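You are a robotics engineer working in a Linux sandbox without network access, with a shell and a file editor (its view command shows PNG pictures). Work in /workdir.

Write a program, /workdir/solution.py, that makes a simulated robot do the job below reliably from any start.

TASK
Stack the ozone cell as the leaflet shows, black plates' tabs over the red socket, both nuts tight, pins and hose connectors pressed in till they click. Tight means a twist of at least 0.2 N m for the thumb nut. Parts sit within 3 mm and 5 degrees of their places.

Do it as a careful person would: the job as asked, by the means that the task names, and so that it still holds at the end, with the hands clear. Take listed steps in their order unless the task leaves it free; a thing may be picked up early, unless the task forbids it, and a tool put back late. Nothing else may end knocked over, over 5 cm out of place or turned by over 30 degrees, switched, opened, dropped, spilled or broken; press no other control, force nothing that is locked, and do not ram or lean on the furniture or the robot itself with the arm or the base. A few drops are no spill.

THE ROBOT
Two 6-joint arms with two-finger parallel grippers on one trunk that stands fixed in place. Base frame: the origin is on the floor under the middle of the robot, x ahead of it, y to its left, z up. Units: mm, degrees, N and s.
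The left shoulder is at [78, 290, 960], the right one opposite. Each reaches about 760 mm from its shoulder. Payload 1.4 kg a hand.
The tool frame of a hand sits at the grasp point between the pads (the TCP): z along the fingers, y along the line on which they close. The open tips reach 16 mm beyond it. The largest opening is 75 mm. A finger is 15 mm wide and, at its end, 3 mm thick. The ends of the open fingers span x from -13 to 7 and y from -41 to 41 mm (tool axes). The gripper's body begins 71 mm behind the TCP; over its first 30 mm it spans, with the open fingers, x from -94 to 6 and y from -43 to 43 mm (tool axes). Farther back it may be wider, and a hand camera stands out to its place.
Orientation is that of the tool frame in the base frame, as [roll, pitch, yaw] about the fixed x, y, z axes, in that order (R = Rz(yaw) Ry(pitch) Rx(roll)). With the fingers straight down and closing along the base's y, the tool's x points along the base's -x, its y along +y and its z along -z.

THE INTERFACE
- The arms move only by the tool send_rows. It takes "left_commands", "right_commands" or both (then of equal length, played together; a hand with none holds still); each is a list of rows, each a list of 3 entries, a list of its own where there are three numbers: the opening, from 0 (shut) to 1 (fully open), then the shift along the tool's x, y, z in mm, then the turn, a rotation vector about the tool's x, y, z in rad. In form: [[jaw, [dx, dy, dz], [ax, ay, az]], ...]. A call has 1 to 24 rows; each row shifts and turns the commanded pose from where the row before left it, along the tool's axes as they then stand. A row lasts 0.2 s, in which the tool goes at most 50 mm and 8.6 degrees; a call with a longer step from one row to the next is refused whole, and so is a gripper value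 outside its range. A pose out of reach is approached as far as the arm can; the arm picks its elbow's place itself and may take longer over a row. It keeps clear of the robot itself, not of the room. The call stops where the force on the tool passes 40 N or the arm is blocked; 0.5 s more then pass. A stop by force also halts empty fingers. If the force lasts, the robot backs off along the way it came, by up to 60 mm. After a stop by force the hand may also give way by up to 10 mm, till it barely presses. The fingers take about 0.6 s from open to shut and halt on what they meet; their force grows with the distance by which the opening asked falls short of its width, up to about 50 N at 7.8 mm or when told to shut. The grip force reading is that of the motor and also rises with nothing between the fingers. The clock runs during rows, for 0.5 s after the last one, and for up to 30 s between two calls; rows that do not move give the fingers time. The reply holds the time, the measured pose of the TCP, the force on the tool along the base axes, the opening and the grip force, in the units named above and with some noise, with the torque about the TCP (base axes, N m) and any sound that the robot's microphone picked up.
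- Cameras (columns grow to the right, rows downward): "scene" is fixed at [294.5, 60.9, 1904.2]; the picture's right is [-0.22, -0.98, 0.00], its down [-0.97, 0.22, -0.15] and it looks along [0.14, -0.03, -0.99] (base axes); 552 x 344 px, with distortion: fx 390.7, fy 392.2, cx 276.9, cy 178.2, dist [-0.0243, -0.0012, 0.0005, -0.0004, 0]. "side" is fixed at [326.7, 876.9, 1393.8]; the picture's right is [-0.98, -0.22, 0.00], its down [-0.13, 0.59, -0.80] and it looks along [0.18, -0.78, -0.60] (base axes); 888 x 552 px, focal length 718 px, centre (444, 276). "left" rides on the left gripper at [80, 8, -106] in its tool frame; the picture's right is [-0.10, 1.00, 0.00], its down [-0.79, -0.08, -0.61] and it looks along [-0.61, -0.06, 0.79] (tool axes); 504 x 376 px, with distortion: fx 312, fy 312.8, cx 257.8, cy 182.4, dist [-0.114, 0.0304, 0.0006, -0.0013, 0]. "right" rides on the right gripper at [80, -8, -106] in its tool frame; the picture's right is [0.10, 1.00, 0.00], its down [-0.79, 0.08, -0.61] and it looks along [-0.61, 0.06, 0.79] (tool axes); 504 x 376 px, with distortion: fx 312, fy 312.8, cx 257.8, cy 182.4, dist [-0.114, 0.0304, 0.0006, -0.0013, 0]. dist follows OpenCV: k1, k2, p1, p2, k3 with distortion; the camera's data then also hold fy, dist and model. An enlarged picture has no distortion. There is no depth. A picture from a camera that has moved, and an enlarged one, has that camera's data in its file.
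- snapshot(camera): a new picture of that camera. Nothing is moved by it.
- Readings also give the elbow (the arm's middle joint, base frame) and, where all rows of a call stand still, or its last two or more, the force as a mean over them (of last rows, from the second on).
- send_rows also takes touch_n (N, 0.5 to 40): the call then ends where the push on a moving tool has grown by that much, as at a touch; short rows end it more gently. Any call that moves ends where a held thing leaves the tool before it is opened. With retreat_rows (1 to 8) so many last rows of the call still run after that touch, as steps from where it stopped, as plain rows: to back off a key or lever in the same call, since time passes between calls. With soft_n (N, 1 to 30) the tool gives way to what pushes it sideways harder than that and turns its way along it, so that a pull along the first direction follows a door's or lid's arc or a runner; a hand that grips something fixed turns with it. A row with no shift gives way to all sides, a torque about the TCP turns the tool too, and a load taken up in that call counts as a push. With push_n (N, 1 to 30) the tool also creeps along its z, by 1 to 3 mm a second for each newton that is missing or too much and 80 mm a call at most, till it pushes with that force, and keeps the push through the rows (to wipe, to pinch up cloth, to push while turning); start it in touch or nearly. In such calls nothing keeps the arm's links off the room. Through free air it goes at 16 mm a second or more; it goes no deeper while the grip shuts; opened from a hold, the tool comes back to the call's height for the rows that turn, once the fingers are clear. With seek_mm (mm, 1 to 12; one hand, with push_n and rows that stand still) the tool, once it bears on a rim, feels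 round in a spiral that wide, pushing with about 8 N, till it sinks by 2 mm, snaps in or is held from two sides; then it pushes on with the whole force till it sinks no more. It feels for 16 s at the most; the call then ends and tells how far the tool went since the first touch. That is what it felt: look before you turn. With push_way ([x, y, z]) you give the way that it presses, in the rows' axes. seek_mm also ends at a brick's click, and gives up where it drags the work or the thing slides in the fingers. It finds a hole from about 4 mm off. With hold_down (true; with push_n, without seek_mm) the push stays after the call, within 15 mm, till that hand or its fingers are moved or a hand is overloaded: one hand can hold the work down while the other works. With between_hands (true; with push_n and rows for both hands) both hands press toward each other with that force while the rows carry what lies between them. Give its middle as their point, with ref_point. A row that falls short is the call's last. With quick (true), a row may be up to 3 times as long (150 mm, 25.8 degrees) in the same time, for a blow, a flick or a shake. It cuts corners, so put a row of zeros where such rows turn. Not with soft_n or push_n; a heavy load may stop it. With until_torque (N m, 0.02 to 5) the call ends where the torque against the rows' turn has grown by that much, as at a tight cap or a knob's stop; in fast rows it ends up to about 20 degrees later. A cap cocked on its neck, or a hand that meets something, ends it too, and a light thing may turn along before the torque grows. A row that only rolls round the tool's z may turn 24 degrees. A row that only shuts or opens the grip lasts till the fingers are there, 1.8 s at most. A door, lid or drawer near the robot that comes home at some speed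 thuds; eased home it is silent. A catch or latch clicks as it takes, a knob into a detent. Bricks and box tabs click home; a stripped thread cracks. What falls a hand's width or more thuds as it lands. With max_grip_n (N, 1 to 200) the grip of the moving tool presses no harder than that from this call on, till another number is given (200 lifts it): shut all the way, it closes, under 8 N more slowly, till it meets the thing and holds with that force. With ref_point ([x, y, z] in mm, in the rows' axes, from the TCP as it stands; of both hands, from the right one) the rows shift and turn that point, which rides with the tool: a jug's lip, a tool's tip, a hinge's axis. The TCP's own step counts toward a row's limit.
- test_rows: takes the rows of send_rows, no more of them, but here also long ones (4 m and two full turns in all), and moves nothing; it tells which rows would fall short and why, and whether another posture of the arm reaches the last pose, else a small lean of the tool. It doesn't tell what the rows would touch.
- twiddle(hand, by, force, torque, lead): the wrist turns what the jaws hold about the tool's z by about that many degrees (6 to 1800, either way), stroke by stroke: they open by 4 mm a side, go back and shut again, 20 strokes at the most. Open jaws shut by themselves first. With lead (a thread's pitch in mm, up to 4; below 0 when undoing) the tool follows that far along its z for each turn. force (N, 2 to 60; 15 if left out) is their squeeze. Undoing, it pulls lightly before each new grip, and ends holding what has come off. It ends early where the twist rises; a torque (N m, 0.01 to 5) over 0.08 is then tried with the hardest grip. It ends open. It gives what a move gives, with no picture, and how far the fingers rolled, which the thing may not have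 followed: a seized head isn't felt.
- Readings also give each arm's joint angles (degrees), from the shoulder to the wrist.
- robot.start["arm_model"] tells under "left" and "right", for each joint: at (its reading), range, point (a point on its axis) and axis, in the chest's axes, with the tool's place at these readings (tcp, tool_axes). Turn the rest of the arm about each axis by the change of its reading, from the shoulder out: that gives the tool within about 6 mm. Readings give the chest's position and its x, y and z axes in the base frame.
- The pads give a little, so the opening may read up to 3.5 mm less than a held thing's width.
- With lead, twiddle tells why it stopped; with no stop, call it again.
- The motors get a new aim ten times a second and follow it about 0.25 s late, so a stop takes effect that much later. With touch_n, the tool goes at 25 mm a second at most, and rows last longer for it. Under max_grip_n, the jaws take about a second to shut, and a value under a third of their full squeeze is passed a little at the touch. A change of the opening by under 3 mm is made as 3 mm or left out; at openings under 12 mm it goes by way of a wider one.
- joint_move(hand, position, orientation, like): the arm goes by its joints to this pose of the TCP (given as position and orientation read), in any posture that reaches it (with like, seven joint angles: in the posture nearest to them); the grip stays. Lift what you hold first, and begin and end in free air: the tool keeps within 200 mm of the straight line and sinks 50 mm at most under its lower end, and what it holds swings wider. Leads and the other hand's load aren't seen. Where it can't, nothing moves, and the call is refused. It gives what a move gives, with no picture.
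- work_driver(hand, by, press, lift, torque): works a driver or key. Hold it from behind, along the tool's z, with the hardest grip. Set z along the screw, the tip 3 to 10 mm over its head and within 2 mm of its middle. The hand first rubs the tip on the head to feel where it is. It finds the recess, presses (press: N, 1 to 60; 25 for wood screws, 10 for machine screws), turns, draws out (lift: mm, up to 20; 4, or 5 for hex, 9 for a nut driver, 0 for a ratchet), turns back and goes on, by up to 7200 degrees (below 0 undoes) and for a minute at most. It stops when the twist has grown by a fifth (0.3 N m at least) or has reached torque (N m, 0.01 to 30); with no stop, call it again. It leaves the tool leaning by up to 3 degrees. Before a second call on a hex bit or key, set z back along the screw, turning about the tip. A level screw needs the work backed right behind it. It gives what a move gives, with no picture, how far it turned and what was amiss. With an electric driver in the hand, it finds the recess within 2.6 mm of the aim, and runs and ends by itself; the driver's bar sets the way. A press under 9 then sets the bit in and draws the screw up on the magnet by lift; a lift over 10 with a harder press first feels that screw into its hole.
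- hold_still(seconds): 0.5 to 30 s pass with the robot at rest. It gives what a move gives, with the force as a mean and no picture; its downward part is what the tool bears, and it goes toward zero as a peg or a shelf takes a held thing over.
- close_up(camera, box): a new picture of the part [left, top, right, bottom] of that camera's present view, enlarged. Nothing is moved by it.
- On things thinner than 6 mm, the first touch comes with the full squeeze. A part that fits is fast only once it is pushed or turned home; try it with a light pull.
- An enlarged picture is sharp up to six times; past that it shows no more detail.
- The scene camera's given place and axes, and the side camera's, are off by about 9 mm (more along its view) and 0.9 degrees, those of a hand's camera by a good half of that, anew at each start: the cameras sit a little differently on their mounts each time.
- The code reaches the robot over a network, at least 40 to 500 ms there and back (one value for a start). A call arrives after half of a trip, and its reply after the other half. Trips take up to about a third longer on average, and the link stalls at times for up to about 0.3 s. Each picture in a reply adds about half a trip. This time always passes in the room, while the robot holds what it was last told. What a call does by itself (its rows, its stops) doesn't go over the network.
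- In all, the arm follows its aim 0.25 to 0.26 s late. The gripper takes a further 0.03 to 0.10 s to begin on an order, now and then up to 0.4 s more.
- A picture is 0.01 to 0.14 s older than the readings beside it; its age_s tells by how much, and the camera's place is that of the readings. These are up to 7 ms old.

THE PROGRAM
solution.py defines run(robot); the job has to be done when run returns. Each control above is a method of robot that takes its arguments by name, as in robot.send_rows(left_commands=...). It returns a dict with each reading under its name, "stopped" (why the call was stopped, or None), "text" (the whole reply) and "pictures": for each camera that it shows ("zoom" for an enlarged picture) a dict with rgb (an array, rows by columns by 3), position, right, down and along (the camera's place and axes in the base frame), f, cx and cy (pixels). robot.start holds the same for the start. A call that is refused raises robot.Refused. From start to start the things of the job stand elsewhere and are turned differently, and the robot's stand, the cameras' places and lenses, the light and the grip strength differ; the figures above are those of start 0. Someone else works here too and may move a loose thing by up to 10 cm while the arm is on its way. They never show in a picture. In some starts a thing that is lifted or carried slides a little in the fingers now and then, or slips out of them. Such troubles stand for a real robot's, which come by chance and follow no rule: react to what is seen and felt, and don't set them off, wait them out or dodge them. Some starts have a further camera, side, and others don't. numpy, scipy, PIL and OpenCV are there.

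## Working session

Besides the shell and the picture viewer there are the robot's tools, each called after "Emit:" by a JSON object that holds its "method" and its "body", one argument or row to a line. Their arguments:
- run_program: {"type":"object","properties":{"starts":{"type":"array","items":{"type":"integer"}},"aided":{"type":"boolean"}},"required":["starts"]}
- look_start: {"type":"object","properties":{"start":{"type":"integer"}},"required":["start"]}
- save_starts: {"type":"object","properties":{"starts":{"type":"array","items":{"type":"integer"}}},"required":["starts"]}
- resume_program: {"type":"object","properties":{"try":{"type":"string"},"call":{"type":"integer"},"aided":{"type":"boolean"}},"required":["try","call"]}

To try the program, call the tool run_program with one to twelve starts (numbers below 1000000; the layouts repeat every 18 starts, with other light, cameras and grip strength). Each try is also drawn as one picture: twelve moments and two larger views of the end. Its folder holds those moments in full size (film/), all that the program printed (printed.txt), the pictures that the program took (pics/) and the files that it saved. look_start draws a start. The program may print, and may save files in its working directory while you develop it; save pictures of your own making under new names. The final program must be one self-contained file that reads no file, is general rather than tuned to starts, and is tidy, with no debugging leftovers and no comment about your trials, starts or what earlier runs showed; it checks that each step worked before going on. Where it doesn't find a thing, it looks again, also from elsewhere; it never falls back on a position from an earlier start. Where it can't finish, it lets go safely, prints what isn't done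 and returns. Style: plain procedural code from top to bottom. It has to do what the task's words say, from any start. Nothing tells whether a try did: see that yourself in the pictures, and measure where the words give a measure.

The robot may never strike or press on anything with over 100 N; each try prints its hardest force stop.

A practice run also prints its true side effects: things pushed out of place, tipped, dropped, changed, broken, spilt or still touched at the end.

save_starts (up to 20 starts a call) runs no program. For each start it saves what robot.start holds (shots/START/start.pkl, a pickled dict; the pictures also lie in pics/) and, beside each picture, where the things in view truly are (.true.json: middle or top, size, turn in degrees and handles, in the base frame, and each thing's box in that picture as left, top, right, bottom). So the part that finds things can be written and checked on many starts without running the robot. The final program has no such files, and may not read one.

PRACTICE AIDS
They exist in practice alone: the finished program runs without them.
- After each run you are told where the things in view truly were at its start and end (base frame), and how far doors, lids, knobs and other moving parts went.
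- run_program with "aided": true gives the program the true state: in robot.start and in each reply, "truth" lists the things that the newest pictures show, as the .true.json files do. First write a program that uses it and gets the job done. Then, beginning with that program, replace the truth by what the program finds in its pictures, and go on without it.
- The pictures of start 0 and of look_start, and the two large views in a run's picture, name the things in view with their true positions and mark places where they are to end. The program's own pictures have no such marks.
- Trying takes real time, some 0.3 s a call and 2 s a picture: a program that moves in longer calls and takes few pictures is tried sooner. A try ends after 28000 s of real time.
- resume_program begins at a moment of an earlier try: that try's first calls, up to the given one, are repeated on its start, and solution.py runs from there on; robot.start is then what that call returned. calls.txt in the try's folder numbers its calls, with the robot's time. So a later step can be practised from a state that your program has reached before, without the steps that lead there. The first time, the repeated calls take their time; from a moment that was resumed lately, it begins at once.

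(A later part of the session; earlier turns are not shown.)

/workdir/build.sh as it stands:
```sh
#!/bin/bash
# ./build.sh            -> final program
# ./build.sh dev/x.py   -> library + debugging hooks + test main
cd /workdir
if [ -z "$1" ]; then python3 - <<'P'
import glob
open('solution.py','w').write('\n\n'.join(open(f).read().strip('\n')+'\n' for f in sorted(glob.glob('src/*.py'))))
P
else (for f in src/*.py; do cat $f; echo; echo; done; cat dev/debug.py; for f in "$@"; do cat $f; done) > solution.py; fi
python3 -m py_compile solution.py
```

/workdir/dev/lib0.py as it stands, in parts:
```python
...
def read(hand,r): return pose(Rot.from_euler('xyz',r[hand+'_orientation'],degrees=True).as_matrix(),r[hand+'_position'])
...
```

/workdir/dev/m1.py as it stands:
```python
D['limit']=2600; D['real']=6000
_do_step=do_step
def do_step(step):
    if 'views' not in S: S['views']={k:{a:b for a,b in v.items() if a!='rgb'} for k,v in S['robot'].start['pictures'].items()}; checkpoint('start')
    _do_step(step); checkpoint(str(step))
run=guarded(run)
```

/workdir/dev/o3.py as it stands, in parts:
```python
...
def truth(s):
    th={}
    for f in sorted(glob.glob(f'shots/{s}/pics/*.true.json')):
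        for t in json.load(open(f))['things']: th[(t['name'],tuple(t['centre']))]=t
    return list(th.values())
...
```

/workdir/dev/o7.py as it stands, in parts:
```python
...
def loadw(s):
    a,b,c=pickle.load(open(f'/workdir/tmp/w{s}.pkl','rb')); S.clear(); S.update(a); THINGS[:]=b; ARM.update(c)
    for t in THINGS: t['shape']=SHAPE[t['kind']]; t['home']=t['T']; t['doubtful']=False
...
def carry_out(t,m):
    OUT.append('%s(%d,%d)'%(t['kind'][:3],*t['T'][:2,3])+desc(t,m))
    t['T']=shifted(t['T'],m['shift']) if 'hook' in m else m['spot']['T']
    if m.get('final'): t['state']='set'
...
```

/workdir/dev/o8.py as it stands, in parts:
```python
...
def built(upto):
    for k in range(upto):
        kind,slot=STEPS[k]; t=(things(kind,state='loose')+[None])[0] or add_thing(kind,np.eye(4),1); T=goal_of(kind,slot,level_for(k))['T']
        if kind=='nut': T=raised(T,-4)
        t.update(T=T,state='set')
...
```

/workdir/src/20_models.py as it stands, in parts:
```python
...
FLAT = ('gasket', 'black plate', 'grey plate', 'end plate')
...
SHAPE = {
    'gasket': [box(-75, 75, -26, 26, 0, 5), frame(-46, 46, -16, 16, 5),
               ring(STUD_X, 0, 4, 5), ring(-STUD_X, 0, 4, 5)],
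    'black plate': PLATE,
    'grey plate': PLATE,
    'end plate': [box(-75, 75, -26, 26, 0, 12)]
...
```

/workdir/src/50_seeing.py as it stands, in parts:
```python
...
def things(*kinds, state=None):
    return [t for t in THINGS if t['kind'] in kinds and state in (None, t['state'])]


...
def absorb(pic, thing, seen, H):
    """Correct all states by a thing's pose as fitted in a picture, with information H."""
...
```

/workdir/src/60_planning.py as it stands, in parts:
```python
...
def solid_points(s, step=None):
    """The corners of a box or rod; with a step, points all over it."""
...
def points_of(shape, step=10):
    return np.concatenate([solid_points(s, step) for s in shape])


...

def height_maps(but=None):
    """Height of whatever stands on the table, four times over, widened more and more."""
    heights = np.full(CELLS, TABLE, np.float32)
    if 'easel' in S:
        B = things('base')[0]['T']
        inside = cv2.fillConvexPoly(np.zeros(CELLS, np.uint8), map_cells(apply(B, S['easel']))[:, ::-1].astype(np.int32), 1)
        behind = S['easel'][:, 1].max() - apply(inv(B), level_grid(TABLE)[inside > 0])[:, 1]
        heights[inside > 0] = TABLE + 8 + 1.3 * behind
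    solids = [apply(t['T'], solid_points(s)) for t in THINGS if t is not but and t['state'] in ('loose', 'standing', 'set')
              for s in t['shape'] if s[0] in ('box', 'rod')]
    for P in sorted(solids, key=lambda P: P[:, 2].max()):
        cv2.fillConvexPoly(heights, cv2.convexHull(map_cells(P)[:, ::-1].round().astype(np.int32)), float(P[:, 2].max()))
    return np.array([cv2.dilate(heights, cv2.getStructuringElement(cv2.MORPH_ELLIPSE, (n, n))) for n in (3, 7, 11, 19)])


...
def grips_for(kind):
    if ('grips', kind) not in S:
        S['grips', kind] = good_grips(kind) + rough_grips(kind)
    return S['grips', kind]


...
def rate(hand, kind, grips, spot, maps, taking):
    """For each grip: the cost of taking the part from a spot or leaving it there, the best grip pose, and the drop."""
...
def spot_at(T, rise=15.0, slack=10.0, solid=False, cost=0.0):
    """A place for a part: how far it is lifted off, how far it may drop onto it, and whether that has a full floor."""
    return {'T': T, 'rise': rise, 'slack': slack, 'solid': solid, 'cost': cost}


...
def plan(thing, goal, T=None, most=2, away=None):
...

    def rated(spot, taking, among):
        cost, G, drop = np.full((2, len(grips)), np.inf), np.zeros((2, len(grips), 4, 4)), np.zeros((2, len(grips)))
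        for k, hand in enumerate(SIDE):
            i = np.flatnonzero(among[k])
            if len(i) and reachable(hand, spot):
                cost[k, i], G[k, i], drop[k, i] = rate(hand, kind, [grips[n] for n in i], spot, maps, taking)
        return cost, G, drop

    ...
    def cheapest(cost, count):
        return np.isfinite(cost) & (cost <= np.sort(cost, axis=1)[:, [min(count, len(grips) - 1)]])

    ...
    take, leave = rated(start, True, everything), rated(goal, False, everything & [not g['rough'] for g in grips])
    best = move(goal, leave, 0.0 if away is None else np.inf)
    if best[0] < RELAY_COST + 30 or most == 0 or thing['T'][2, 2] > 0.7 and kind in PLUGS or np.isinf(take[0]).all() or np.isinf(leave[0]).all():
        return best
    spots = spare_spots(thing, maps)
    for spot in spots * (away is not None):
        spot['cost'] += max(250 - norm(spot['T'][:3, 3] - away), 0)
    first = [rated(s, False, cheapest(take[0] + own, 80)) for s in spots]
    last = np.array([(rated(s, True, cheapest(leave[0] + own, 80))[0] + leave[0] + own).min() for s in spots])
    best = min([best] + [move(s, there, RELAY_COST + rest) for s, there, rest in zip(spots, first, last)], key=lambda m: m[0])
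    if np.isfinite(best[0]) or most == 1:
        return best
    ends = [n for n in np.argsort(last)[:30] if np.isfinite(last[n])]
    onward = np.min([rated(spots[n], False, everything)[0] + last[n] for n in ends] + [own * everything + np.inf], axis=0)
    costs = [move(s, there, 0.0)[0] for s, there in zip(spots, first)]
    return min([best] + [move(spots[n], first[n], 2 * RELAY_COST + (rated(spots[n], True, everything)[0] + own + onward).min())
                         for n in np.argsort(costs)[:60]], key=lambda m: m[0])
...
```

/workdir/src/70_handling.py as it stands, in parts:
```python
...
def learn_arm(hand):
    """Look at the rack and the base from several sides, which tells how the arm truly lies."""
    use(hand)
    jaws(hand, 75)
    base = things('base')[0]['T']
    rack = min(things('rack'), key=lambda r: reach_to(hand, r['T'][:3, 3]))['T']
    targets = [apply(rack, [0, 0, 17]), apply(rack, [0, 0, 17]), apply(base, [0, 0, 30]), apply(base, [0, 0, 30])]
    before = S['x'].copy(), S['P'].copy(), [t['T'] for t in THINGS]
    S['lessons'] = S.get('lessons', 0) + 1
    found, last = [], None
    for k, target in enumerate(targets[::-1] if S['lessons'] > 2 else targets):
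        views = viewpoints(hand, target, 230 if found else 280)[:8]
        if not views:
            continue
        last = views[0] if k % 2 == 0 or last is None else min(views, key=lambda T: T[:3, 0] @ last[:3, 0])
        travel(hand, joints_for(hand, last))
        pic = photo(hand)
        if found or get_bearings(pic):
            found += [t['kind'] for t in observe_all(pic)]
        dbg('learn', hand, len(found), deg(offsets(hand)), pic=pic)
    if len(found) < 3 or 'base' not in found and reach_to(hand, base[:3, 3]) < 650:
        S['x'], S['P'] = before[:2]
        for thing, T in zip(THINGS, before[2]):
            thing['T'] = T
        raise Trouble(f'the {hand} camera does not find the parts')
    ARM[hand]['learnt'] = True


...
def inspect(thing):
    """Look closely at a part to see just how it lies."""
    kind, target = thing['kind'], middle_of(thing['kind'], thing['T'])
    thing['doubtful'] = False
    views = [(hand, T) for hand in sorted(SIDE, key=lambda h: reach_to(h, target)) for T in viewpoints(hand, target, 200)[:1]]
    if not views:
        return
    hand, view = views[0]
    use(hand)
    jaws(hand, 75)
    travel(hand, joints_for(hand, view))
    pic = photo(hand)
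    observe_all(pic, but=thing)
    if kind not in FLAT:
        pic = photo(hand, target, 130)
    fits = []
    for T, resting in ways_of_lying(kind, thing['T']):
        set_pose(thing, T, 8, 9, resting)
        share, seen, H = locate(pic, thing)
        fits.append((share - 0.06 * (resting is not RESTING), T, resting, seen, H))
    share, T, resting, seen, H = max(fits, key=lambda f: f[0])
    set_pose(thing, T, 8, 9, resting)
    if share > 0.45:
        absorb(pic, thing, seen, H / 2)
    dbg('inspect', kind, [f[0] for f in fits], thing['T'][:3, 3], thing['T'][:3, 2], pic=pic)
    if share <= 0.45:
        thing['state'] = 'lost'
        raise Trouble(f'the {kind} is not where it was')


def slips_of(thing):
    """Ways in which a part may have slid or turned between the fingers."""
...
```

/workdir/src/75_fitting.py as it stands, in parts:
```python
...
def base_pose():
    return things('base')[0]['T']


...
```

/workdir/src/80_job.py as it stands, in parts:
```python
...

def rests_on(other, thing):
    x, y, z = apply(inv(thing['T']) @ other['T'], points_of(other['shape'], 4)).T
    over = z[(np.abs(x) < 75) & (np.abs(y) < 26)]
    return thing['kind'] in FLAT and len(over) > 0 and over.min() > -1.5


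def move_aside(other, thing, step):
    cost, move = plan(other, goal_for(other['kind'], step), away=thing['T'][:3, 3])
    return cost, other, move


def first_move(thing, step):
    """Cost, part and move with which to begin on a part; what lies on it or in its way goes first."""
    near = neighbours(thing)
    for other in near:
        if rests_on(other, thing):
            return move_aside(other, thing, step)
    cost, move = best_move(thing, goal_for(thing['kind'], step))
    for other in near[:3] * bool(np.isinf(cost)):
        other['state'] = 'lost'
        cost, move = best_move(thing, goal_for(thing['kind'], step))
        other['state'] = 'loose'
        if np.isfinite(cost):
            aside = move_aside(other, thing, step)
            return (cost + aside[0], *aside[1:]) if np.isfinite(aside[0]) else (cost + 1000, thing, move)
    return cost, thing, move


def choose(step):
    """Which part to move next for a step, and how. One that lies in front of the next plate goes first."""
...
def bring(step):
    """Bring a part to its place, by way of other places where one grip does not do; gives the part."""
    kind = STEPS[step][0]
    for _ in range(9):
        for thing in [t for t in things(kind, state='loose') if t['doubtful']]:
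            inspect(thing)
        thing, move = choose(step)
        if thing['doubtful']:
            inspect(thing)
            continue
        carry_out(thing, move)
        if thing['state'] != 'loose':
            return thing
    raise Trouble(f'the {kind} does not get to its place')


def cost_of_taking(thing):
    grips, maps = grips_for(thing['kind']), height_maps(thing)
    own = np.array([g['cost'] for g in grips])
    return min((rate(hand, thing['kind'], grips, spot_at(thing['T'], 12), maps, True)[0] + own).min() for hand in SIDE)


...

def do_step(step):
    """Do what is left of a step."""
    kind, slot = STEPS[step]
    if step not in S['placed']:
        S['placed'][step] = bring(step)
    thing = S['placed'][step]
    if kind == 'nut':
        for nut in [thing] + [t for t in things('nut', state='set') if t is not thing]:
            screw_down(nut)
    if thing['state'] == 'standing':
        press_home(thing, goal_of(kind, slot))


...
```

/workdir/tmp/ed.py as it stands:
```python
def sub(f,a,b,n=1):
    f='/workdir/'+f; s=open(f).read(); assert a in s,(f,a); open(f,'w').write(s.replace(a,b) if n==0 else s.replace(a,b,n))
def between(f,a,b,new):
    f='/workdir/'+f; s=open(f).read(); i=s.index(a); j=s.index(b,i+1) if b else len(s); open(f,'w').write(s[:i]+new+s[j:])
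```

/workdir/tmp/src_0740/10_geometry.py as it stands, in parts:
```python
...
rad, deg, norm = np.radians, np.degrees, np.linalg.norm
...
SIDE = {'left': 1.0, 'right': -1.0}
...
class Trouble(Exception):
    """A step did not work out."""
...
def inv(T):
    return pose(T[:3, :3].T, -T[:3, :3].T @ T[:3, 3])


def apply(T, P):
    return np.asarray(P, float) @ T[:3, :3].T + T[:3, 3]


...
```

```bash
cd /workdir && cat src/75_fitting.py src/77_plugs.py
```

```text
# ---------------------------------------------------------------- putting parts in their places

LEDGE_Z = 77.0


def base_pose():
    return things('base')[0]['T']


def height_of(T):
    return (inv(base_pose()) @ T)[2, 3]


def held_height(hand):
    return height_of(tool(hand) @ ARM[hand]['held']['grip'])


def place_for(move):
    return move['spot']['host']['T'] @ move['place']


def tool_over(move, z, dx=0.0, dy=0.0, turn=0.0):
    """The tool pose that holds the part over its place at height z, shifted along the base's axes and turned."""
    T = place_for(move)
    T = shifted(T, base_pose()[:3, :3] @ [dx, dy, z - height_of(T)]) @ pose(rz(turn))
    return T @ inv(ARM[move['hand']]['held']['grip'])


def look_at_work(hand, slipped=False):
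    """Find the base and the part in the fingers; True where the part shows."""
    thing = ARM[hand]['held']
    loosen(thing, np.r_[0.4, 0.1, 0.4, rad([0.3, 1, 0.3])])
    if slipped:
        loosen(thing, [3, 0.7, 3, 0.15 if thing['kind'] == 'gasket' else 0.03, 0.1, 0.02])
    pic = photo(hand)
    seen = observe_all(pic)
    dbg('base', [t['kind'] for t in seen], S['last fit'][1:], deg(offsets(hand)), pic=pic)
    motion_of(thing)
    if thing['kind'] in PINS and slipped:
        pic = photo(hand, thing['T'][:3, 3], 40)
        measure(pic, thing, [pose(ry(rad(a))) for a in np.arange(-12, 12.1, 2)], 1.0)
        dbg('tip', pic=pic)
    if thing['kind'] not in FLAT:
        pic = photo(hand, middle_of(thing['kind'], thing['T']), 105 if thing['kind'] in PINS else 70)
    found = measure(pic, thing, slips_of(thing) * slipped, min(0.9, thing['share'] - 0.04))
    dbg('near', pic=pic)
    return found


def view_of_place(move, z):
    """A tool pose near the one over the place from which the camera sees the base past the part."""
    hand, over = move['hand'], tool_over(move, z)
    if ARM[hand]['held']['kind'] in FLAT:
        return ([T for T in (tool_over(move, z, 0, dy) for dy in (50, -50)) if np.isfinite(strain(hand, T))] + [over])[0]
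    mount, maps = ARM[hand]['mount'], height_maps()
    back = -unit((over @ mount)[:3, 2] * [1, 1, 0])
    target = apply(base_pose(), [0.6 * (inv(base_pose()) @ place_for(move))[0, 3], 0, 60])
    excess = max(deg(np.arcsin(-over[2, 0])) - 30, 0)
    ways = [(d, up, a) for d in range(0, 151, 30) for up in (0, 25) for a in np.arange(0, excess + 1, 10)]
    views = np.array([shifted(over @ pose(ry(rad(a))), back * d + UP * up) for d, up, a in ways])
    rows = np.array([pixels(ARM[hand]['lens'], apply(inv(T @ mount), target))[1] for T in views])
    room = headroom(maps, views, *hand_points(hand, width(hand)))[1]
    cost = np.maximum(70 - rows, 0) + np.array(ways) @ [0.07, 0.04, -0.5] + strain(hand, views) / 5 + 1000 * (room < 5)
    return views[cost.argmin()]


def bring_over(move, z):
    """Carry the held part to height z over its place, and look at both on the way."""
    hand = move['hand']
    thing = ARM[hand]['held']
    view = view_of_place(move, z)
    travel(hand, joints_for(hand, view))
    hover(hand, view, 0, np.zeros((1, 3)), 99, tries=1)
    still_held(hand)
    if not look_at_work(hand, True):
        raise Trouble(f'the {thing["kind"]} does not show in the fingers')
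    if thing['kind'] not in FLAT:
        line(hand, tool_over(move, z), 15)


def off_place(move, q):
    """How far the held part is from its place along the base's x and y, at these joint readings."""
    T = true_pose(move['hand'], q) @ ARM[move['hand']]['held']['grip']
    return (T - place_for(move))[:3, 3] @ base_pose()[:3, :2]


def likeliest(move, misses, capture):
    """Where to try next, by the spread of the estimate and by the tries that bore on a rim."""
    host = move['spot']['host']
    J = motion_of(ARM[move['hand']]['held']) - carried(motion_of(host), (place_for(move) - host['T'])[:3, 3])
    J = base_pose()[:3, :2].T @ J[:3]
    grid = np.mgrid[-7:7.1:0.25, -7:7.1:0.25].transpose(1, 2, 0)
    chance = (1 + (grid @ np.linalg.inv(J @ S['P'] @ J.T + 0.6 * np.eye(2)) * grid).sum(-1) / 4) ** -3
    for q in misses:
        chance *= 1 - 0.9 * np.exp(-(norm(grid - off_place(move, q), axis=-1) / capture) ** 4)
    return grid.reshape(-1, 2)[cv2.GaussianBlur(chance, (0, 0), 2.4 * capture).argmax()]


def push_on(move, forces):
    """Press the held part down harder and harder and follow it as it sinks; True where it snaps in."""
    hand, before = move['hand'], S['snaps']
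    tip, offset = ARM[hand]['held']['grip'][:3, 3], off_place(move, read_joints(hand))
    try:
        for force in [*forces, 0]:
            force *= S['snaps'] == before
            bear_down(hand, joints_for(hand, tool_over(move, held_height(hand), *offset)), force, tip)
            dbg('push', force, where(hand))
            if force == 0:
                break
    except Stopped:
        still_held(hand)
    return S['snaps'] > before


def enter(move, mouth, depth, capture, forces=()):
    """Lower the held part by depth past the height mouth, trying round about where it bears on a rim."""
    hand = move['hand']
    thing = ARM[hand]['held']
    large = thing['kind'] in FLAT
    points = apply(thing['grip'], [[-STUD_X, 0, 0], [STUD_X, 0, 0]] if large else [[0, 0, 0]])
    misses = []
    for k in range(12):
        dx, dy = likeliest(move, misses, capture)
        miss = hover(hand, tool_over(move, mouth, dx, dy), 7 if large else 5, points, 0.5 if large else 0.35)
        if miss > 3:
            raise Trouble('the arm does not come to rest where it should')
        sink(hand, held_height(hand) - mouth + (4 if forces else depth + 6))
        dbg('land', k, dx, dy, miss, where(hand), width(hand))
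        misses.append(read_joints(hand))
        start = held_height(hand) if forces else mouth
        if forces:
            push_on(move, forces)
        still_held(hand)
        if held_height(hand) < max(start, mouth - 3) - depth:
            return
        if large or k % 3 == 0:
            look_at_work(hand, large or k > 0)
        if not large:
            absorb_touch(thing, mouth)
        dbg('  at', where(hand))
        play(hand, [swung(hand, joints_for(hand, tool_over(move, mouth)), 8)] * 3, pace=0.3)
    raise Trouble(f'the {thing["kind"]} does not go into its place')


def over_the_studs(move):
    """Thread a flat part or a bush over the studs and let it go on the stack."""
    hand = move['hand']
    thing = ARM[hand]['held']
    bring_over(move, STUD_Z + 18)
    enter(move, STUD_Z, 6, 1.4)
    for dx, dy, turn in ((0, 0, 0), (0, 3, 0), (0, -3, 0), (3, 0, 0), (-3, 0, 0), (0, 0, 2), (0, 0, -2)):
        line(hand, tool_over(move, LEDGE_Z + 5, dx, dy, rad(turn)), 4)
        line(hand, tool_over(move, max(LEDGE_Z - 12, move['place'][2, 3]), dx, dy, rad(turn)), 4)
        dbg('ledge', dx, dy, turn, held_height(hand), S['reply'][hand + '_force'])
        if held_height(hand) < LEDGE_Z - 3:
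            break
    else:
        raise Trouble(f'the {thing["kind"]} sticks on the studs')
    line(hand, tool_over(move, move['place'][2, 3] + move['drop'] + 1), 4)
    dbg('low', move['place'][2, 3], held_height(hand), S['reply'][hand + '_force'], width(hand))
    let_go(hand, move['grip']['opening'], base_pose() @ move['place'], 'set')
    rise(hand, 40)
    pic = photo(hand)
    observe_all(pic)
    set_pose(thing, thing['T'], 1.5, 1.5, np.r_[4, rad([3, 3])])
    share = observe(pic, thing)
    dbg('set', share, twist(inv(base_pose() @ move['place']) @ thing['T']) * [1, 1, 1, 57, 57, 57], pic=pic)


# ---------------------------------------------------------------- the thumb nuts

NUT_START, NUT_END, NUT_OPENING = 84.0, 78.0, 42.0
TIGHT = 0.2


def onto_the_thread(move):
    """Slip a nut over its stud, down to where its thread begins."""
    hand = move['hand']
    bring_over(move, STUD_Z + 14)
    enter(move, STUD_Z, 4, 1.1)
    line(hand, tool_over(move, NUT_START - 4), 3)
    dbg('low', held_height(hand), S['reply'][hand + '_force'])
    let_go(hand, NUT_OPENING, base_pose() @ flat(*move['place'][:2, 3], NUT_START), 'set')
    rise(hand, 30)


def longest_stroke(nut):
    """The hand, the grip and the turn of the longest easy clockwise stroke."""
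    maps, turns, best = height_maps(nut), turns_of('nut'), (-np.inf,)
    for hand in SIDE:
        for lean in range(-30, 41, 5):
            G = turns @ grip([0, 0, 11], 0, lean, 0, 26, 9.5, 0)['G']
            Ts = nut['T'] @ G
            easy = (strain(hand, Ts) < 12) & (headroom(maps, Ts, *hand_points(hand, NUT_OPENING))[0] > 5)
            for j in range(len(turns)):
                n = min(int(np.argmin(np.roll(easy[::-1], j + 1))) - 1, 12)
                best = max(best, (n - abs(lean) / 6, hand, G[j], rad(15 * n)), key=lambda b: b[0])
    if best[3] < rad(40):
        raise Trouble('there is no room to turn the nut')
    return best[1:]


def turn_to(hand, nut, G, start, end, step, **options):
    """Turn the hand about the nut's axis, clockwise from one angle to another."""
    angles = np.r_[np.linspace(start, end, int(abs(end - start) / step) + 2)[1:], end]
    play(hand, [joints_for(hand, nut['T'] @ pose(rz(-a)) @ G) for a in angles], **options)


def turned_by(hand, nut, G):
    return np.pi / 2 - wrap(yaw_of(inv(nut['T']) @ tool(hand) @ inv(G)) + np.pi / 2)


def twisted(hand, nut, G, start, end, step, torque):
    """Turn the nut on; True where it stops the hand with this torque."""
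    try:
        turn_to(hand, nut, G, start, end, step, until_torque=torque)
    except Stopped as stop:
        if 'torque' not in str(stop):
            raise
        return True
    return False


def screw_down(nut):
    """Turn a nut stroke by stroke till it is tight."""
    hand, G, stroke = longest_stroke(nut)
    use(hand)
    jaws(hand, NUT_OPENING)
    travel(hand, risen(hand, joints_for(hand, nut['T'] @ G), 40))
    observe_all(photo(hand))
    lower_onto(hand, nut['T'] @ G, 25, np.zeros((1, 3)))
    stops = 0
    for _ in range(int(8 * 2 * np.pi / stroke)):
        if not 21 < jaws(hand, 0) < 29:
            raise Trouble('the fingers missed the nut')
        height = height_of(nut['T'])
        # The aim lies a little low, which presses the nut onto its thread.
        low = dict(nut, T=raised(nut['T'], -3))
        stopped = twisted(hand, low, G, 0, stroke, rad(6.5 if height > NUT_END + 1 else 4.5), 1.5 * TIGHT)
        stops = stops + 1 if stopped else 0
        done = turned_by(hand, nut, G)
        # Where the fingers slip before twice the twist is reached, three stops in a row will do.
        tight = stopped and done < stroke - rad(10) and twisted(hand, low, G, done, min(done + rad(35), stroke), rad(1.5), 2 * TIGHT)
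        done = turned_by(hand, nut, G)
        dbg('stroke', height, deg(done), stops, tight, S['reply'][hand + '_moment'][2])
        nut['T'] = raised(nut['T'], -min(done / (2 * np.pi), max(height - NUT_END, 0)))
        turn_to(hand, nut, G, done, done, 1)
        jaws(hand, NUT_OPENING)
        if (tight or stops > 2) and height < NUT_END + 2.5:
            rise(hand, 35)
            unsettle(0.5, 0.5)
            return
        turn_to(hand, nut, G, done, 0, rad(6.5))
        retrim(hand, 0.5)
    raise Trouble('the nut does not get tight')
# ---------------------------------------------------------------- pins and hose connectors

TAB_Z = {'red pin': 44.5, 'black pin': 51.3}
PRESS = (4, 8, 11, 14, 17, 20, 23, 26, 29)


def lean_of(hand):
    return deg(np.arccos(-tool(hand)[2, 2]))


def peck(move, high, low, enough, forces=()):
    """Dip the held part from one height to another, round about its place, till it gets below enough."""
    hand = move['hand']
    about = [heading(a)[:2] * r for r in (1.5, 3) for a in rad([0, 120, 240, 180, 300, 60])]
    for dx, dy in [(0, 0), (0, 0)] + about:
        if held_height(hand) < enough:
            break
        line(hand, tool_over(move, high, dx, dy), 3)
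        dbg(' up', dx, dy, where(hand))
        line(hand, tool_over(move, low, dx, dy), 2)
        dbg('peck', where(hand), true_of(hand))
        if forces and held_height(hand) > enough:
            push_on(move, forces)
        still_held(hand)
    return held_height(hand) < enough


def leave_plug(move, snapped):
    """Let go of a plug that is home or stands in its hole."""
    hand = move['hand']
    thing = ARM[hand]['held']
    T = place_for(move)
    T = raised(T, home_height(move) + (0 if snapped else 1 if thing['kind'] in PINS else 3) - height_of(T))
    let_go(hand, move['grip']['opening'], T, 'set' if snapped else 'standing')
    unsettle(1.0, 0.3)
    rise(hand, 40, 5)
    dbg('left', snapped, T[:3, 3], true_of(hand, thing))


def home_height(move):
    return SOCKET_Z - 12 if ARM[move['hand']]['held']['kind'] in PINS else height_of(move['spot']['host']['T']) + 4


def plug_in(move):
    """Put a pin or a connector into its hole. A hand that leans far cannot press hard and leaves it standing there."""
    hand = move['hand']
    thing = ARM[hand]['held']
    bring_over(move, STUD_Z + 12)
    dbg('over', where(hand), true_of(hand))
    upright, before = lean_of(hand) < 37, S['snaps']
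    if thing['kind'] in PINS:
        enter(move, TAB_Z[thing['kind']], 4, 2.8)
        if not peck(move, TAB_Z[thing['kind']] - 3, SOCKET_Z - 2, SOCKET_Z + 3):
            raise Trouble('the pin does not pass the tabs')
        if not peck(move, SOCKET_Z + 4, SOCKET_Z - 10, SOCKET_Z - 3.5, (4, 7)):
            raise Trouble('the pin does not find its socket')
    else:
        enter(move, home_height(move) + 14, 3.5, 1.2, (3, 6, 8))
    if S['snaps'] == before:
        push_on(move, PRESS if upright else PRESS[:3] if thing['kind'] in PINS else (6, 10, 12, 14))
    leave_plug(move, S['snaps'] > before)


def press_home(thing, goal):
    """Take a plug that stands in its hole with an upright hand and press it in."""
    grips, maps = grips_for('standing ' + thing['kind']), height_maps(thing)
    options = []
    for hand in SIDE:
        cost, G, _ = rate(hand, thing['kind'], grips, spot_at(thing['T'], 30), maps, True)
        options += [(c + g['cost'], hand, dict(g, G=turned)) for c, g, turned in zip(cost, grips, G)]
    cost, hand, g = min(options, key=lambda o: o[0])
    if np.isinf(cost):
        raise Trouble(f'no hand can press the {thing["kind"]} home')
    move = {'hand': hand, 'grip': g, 'spot': goal, 'turned': inv(goal['T']) @ thing['T'] @ g['G'], 'final': True}
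    dbg('press', thing['kind'], cost, move=(thing, dict(move, drop=0)))
    set_pose(thing, thing['T'], 1.5, 1.0, np.r_[2, rad([1, 1])])
    before = S['snaps']
    take(thing, move)
    dbg('gripped', where(hand), true_of(hand))
    leave_plug(move, push_on(move, PRESS) or S['snaps'] > before)
    if thing['state'] != 'set':
        raise Trouble(f'the {thing["kind"]} has not clicked')
```

```bash
cd /workdir && cat dev/o7.py && cat tmp/o7s.sh && cat tmp/lg.sh && cat dev/L.py
```

```text
exec(open('/workdir/dev/o6.py').read().split("if __name__=='__main__':\n  for s in SS:\n    t0")[0])
def loadw(s):
    a,b,c=pickle.load(open(f'/workdir/tmp/w{s}.pkl','rb')); S.clear(); S.update(a); THINGS[:]=b; ARM.update(c)
    for t in THINGS: t['shape']=SHAPE[t['kind']]; t['home']=t['T']; t['doubtful']=False
OUT=[]
def carry_out(t,m):
    OUT.append('%s(%d,%d)'%(t['kind'][:3],*t['T'][:2,3])+desc(t,m))
    t['T']=shifted(t['T'],m['shift']) if 'hook' in m else m['spot']['T']
    if m.get('final'): t['state']='set'
def do(step):
    OUT.clear(); kind,slot=STEPS[step]
    try: bring(step)
    except Trouble as e:
        if not things(kind,state='loose'): return kind+' MISSING FAIL'
        t=things(kind,state='loose')[0]; OUT.append('%s(%d,%d) FAIL %s'%(kind[:3],*t['T'][:2,3],e)); t.update(T=goal_of(kind,slot,level_for(step))['T'],state='set')
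    return ' '.join(OUT)
if __name__=='__main__':
  for s in SS:
    loadw(s); t0=time.time(); OUT.clear(); fetch_from_behind(); R=['PRE '+' '.join(OUT)]*bool(OUT)+[do(k) for k in range(len(STEPS))]
    print('==',s,'%.0fs'%(time.time()-t0),' | '.join(R),flush=True)
cat /workdir/tmp/o7a.txt /workdir/tmp/o7b.txt | python3 -c "
import sys
for l in sys.stdin:
    p=l.strip().split(' | ')
    if l.startswith('=='): print(' '.join(p[0].split()[1:3]),'rel',l.count('@'),'drag',l.count('drag'),'; '.join(x for x in p if any(k in x for k in '$1'.split(','))))
    elif 'Error' in l: print(l[:150])"
#!/bin/bash
# condensed log
grep -vE "^[0-9]+ (base|learn|at|  at|held|lifted) " /workdir/runs/$1/log.txt | sed -E 's/ <p[0-9]+>//' | cut -c1-${2:-150}
import glob
for _f in sorted(glob.glob('/workdir/src/*.py'))+['/workdir/dev/debug.py']: exec(compile(open(_f).read(),_f,'exec'))
```

```bash
cd /workdir && python3 - <<'P'
import sys; sys.path.insert(0,'tmp')
from ed import *
f='src/60_planning.py'
sub(f,'''def height_maps(but=None):
    """Height of whatever stands on the table, four times over, widened more and more."""''','''def height_maps(but=None, built=False):
    """Height of whatever stands on the table, four times over, widened more and more; if built, with the whole stack."""''')
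sub(f,'''              for s in t['shape'] if s[0] in ('box', 'rod')]
''','''              for s in t['shape'] if s[0] in ('box', 'rod')]
    solids += [apply(base_pose(), solid_points(s)) for s in SHAPE['stack'] if built]
''')
sub(f,'''    def rated(spot, taking, among):''','''    def rated(spot, taking, among, maps=maps):''')
sub(f,'''    last = np.array([(rated(s, True, cheapest(leave[0] + own, 80))[0] + leave[0] + own).min() for s in spots])''','''    later = height_maps(thing, away is not None)
    last = np.array([(rated(s, True, cheapest(leave[0] + own, 80), later)[0] + leave[0] + own).min() for s in spots])''')
f='src/80_job.py'
between(f,'def cost_of_taking','def do_step','''def shut_off(thing):
    """Whether no hand could take a part once the stack is built."""
    maps, spot = height_maps(thing, True), spot_at(thing['T'], 12)
    return all(np.isinf(rate(hand, thing['kind'], grips_for(thing['kind']), spot, maps, True)[0]).all() for hand in SIDE)


def fetch_from_behind():
    """Lay those parts elsewhere that the stack would shut off."""
    for thing in things('end plate', 'bush', 'nut', 'connector', state='loose'):
        if norm((thing['T'] - base_pose())[:2, 3]) < 260 and shut_off(thing):
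            if thing['doubtful']:
                inspect(thing)
            cost, _, move = move_aside(thing, thing, 0)
            if np.isfinite(cost):
                carry_out(thing, move)


''')
sub(f,'''        for thing in [t for t in things(kind, state='loose') if t['doubtful']]:
            inspect(thing)
        thing, move = choose(step)
        if thing['doubtful']:
            inspect(thing)
            continue
        carry_out(thing, move)
        if thing['state'] != 'loose':
            return thing
''','''        for thing in [t for t in things(kind, state='loose') if t['doubtful']]:
            inspect(thing)
        thing, move = choose(step)
        if thing['doubtful']:
            inspect(thing)
            continue
        carry_out(thing, move)
        if thing['state'] != 'loose':
            return thing
''')
sub(f,'''            if thing['doubtful']:
                inspect(thing)
            cost, _, move''','''            if thing['doubtful'] and not inspect(thing):
                continue
            cost, _, move''')
f='src/70_handling.py'
sub(f,'''    """Look closely at a part to see just how it lies."""''','''    """Look closely at a part to see just how it lies; False where it is not found."""''')
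sub(f,'''    if not views:
        return
    hand, view = views[0]''','''    if not views:
        return True
    hand, view = views[0]''')
sub(f,'''    if share > 0.45:
        absorb(pic, thing, seen, H / 2)
''','''    if share > 0.45:
        absorb(pic, thing, seen, H / 2)
    else:
        thing['state'] = 'lost'
''')
sub(f,'''    if share <= 0.45:
        thing['state'] = 'lost'
        raise Trouble(f'the {kind} is not where it was')


def slips_of''','''    return share > 0.45


def slips_of''')
P
sed -n 1,12p dev/o6.py | cut -c1-200; (timeout 280 python3 dev/o7.py 9 13 > tmp/o7a.txt 2>&1 &); timeout 280 python3 dev/o7.py 12 15 > tmp/o7b.txt 2>&1; sleep 20; tmp/o7s.sh PRE,con,gre,FAIL,end
```

```text
exec(open('/workdir/dev/o3.py').read().split("if __name__")[0])
np.set_printoptions(precision=0,suppress=True,linewidth=200)
def park(h,s): pass
def world(s):
    global overhead_tiles
    tiles=load_survey(s); overhead_tiles=lambda:tiles
    for h in SIDE: ARM[h]={'slot':new_slot(np.r_[FIXED_SD,DRIFT_SD,6,6,6]),'held':None}
    survey()
    # bring onto the truth
    tr=[np.array(t['centre']) for t in truth(s) if t['name']=='cell gasket']
    A=np.array([t['T'][:3,3] for t in things('gasket')]); Bp=np.array([min(tr,key=lambda c:norm(c-a)) for a in A])
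    M=cv2.estimateAffinePartial2D(A[:,:2].copy(),Bp[:,:2].copy(),method=cv2.LMEDS)[0]; a=np.arctan2(M[1,0],M[0,0])bash: tmp/o7s.sh: Permission denied
```

```bash
cd /workdir && bash tmp/o7s.sh PRE,con,gre,FAIL,end; cat > dev/o8.py <<'P'
exec(open('/workdir/dev/o7.py').read().split("if __name__=='__main__':\n  for s in SS:\n    loadw")[0])
np.set_printoptions(precision=1,suppress=True,linewidth=200)
for s in SS:
    loadw(s)
    for c in things('connector'):
        print(s,c['T'][:3,3],c['T'][:3,2])
        for t in things(*FLAT):
            x,y,z=apply(inv(t['T'])@c['T'],points_of(c['shape'],4)).T
            over=z[(np.abs(x)<75)&(np.abs(y)<26)]
            if len(over): print('   ',t['kind'],t['T'][:3,3],len(over),over.min(),over.max())
    print([ (t['name'],t['centre'],t.get('tilt')) for t in truth(s) if 'conn' in t['name']])
P
python3 dev/o8.py 13 2 15 1
```

```text
9 35s rel 4 drag 1 == 9 35s PRE end(613,125)l[w58 40/0>40/0 d0]@619,129,740; gre(548,-251)r[w52 35/0>35/0 d6]; gre(604,307)l[w52 30/-5>30/-5 d10]; end(619,129)l[w52 35/0>35/0 d0]; con(401,-467)r[w16 -15/0>-15/0 d0]@390,-114,748 con(390,-114)l[w16 45/0>-45/0 d0]; con(692,-224)r[w8 -4/-30>-5/0 d0]@379,-117,748 con(379,-117)l[w16 45/0>-45/0 d0]
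12 25s rel 2 drag 2 gre(566,-199)r[w52 0/0>0/0 d4]@340,0,740 gre(340,0)l[w52 5/0>5/0 d0]; gre(617,408)l-drag82(l34,o66) gre(534,413)l[w52 10/0>10/0 d5]; end(668,191)l[w58 35/0>35/0 d0]; con(340,108)r[w16 -35/0>55/0 d0]; con(359,-357)r[w10 13/30>15/0 d0]@401,-45,748 con(401,-45)l[w16 45/0>-45/0 d0]
15 19s rel 2 drag 2 con(555,-153)r[w16 47/0>45/0 d0]@380,208,748 gre(537,-144)r[w52 0/0>0/0 d0]@455,-140,756 gre(455,-140)l[w52 40/0>40/0 d6]; gre(653,463)l-drag125(l44,o66) gre(532,431)l[w52 0/0>0/0 d5]; end(611,227)l[w58 25/0>25/0 d0]; con(380,208)l[w16 45/0>-45/0 d0]; con(386,2)l[w16 -35/0>55/0 d0]
13 [556.7 -87.7 748.6] [ 0.9 -0.2  0.4]
    black plate [ 608.8 -135.   757. ] 127 -3.101316564493901 15.88784249508372
    grey plate [ 526.5 -129.6  757. ] 2 -6.033509905916446 -5.666448784963069
13 [ 482.6 -369.7  748. ] [ 0.4  0.9 -0. ]
[('hose connector', [576.0, -92.0, 764.0], 89)]
2 [ 430.7 -460.4  748. ] [ 1.  -0.2  0. ]
2 [ 617.9 -352.1  744.3] [0.  0.9 0.5]
    black plate [ 612.3 -237.6  757. ] 21 2.204274210190704 13.291366908810534
[('hose connector', [454.0, -468.0, 748.0], 90)]
15 [ 555.2 -153.8  763. ] [1.  0.3 0. ]
    black plate [ 620.8 -147.2  757. ] 46 1.929227961412491 13.142705410161604
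    grey plate [ 537.8 -144.5  757. ] 58 2.088242566853972 10.306184772151601
15 [386.4   2.5 748. ] [-0.7 -0.7 -0. ]
[('hose connector', [577.0, -147.0, 763.0], 89)]
1 [672.3  17.6 748. ] [-0.5 -0.8 -0. ]
1 [620.2 231.8 753. ] [1. 0. 0.]
    black plate [644.5 278.9 757. ] 117 -11.506445904901202 3.528635255863187
[('hose connector', [641.0, 230.0, 756.0], 70)]
```

```bash
cd /workdir && python3 - <<'P'
import sys; sys.path.insert(0,'tmp')
from ed import *
f='src/80_job.py'
between(f,'def rests_on','def move_aside','''def heights_over(other, thing):
    """How high those points of another part are that lie over or under a flat part."""
    x, y, z = apply(inv(thing['T']) @ other['T'], points_of(other['shape'], 4)).T
    return z[(np.abs(x) < 75) & (np.abs(y) < 26) & (thing['kind'] in FLAT)]


''')
sub(f,'''        if rests_on(other, thing):
            return move_aside(other, thing, step)
''','''        over = heights_over(other, thing)
        if len(over) and other['doubtful']:
            return -1000.0, other, None
        if len(over) and over.min() > -1.5:
            return move_aside(other, thing, step)
''')
P
sed -i 's/^D\[.limit.\]=2600; D\[.real.\]=6000/D["limit"]=1500; D["real"]=3300/' dev/m1.py && head -1 dev/m1.py && ./build.sh dev/m1.py && python3 -m pyflakes solution.py 2>/dev/null | head
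```

```text
D["limit"]=1500; D["real"]=3300
```

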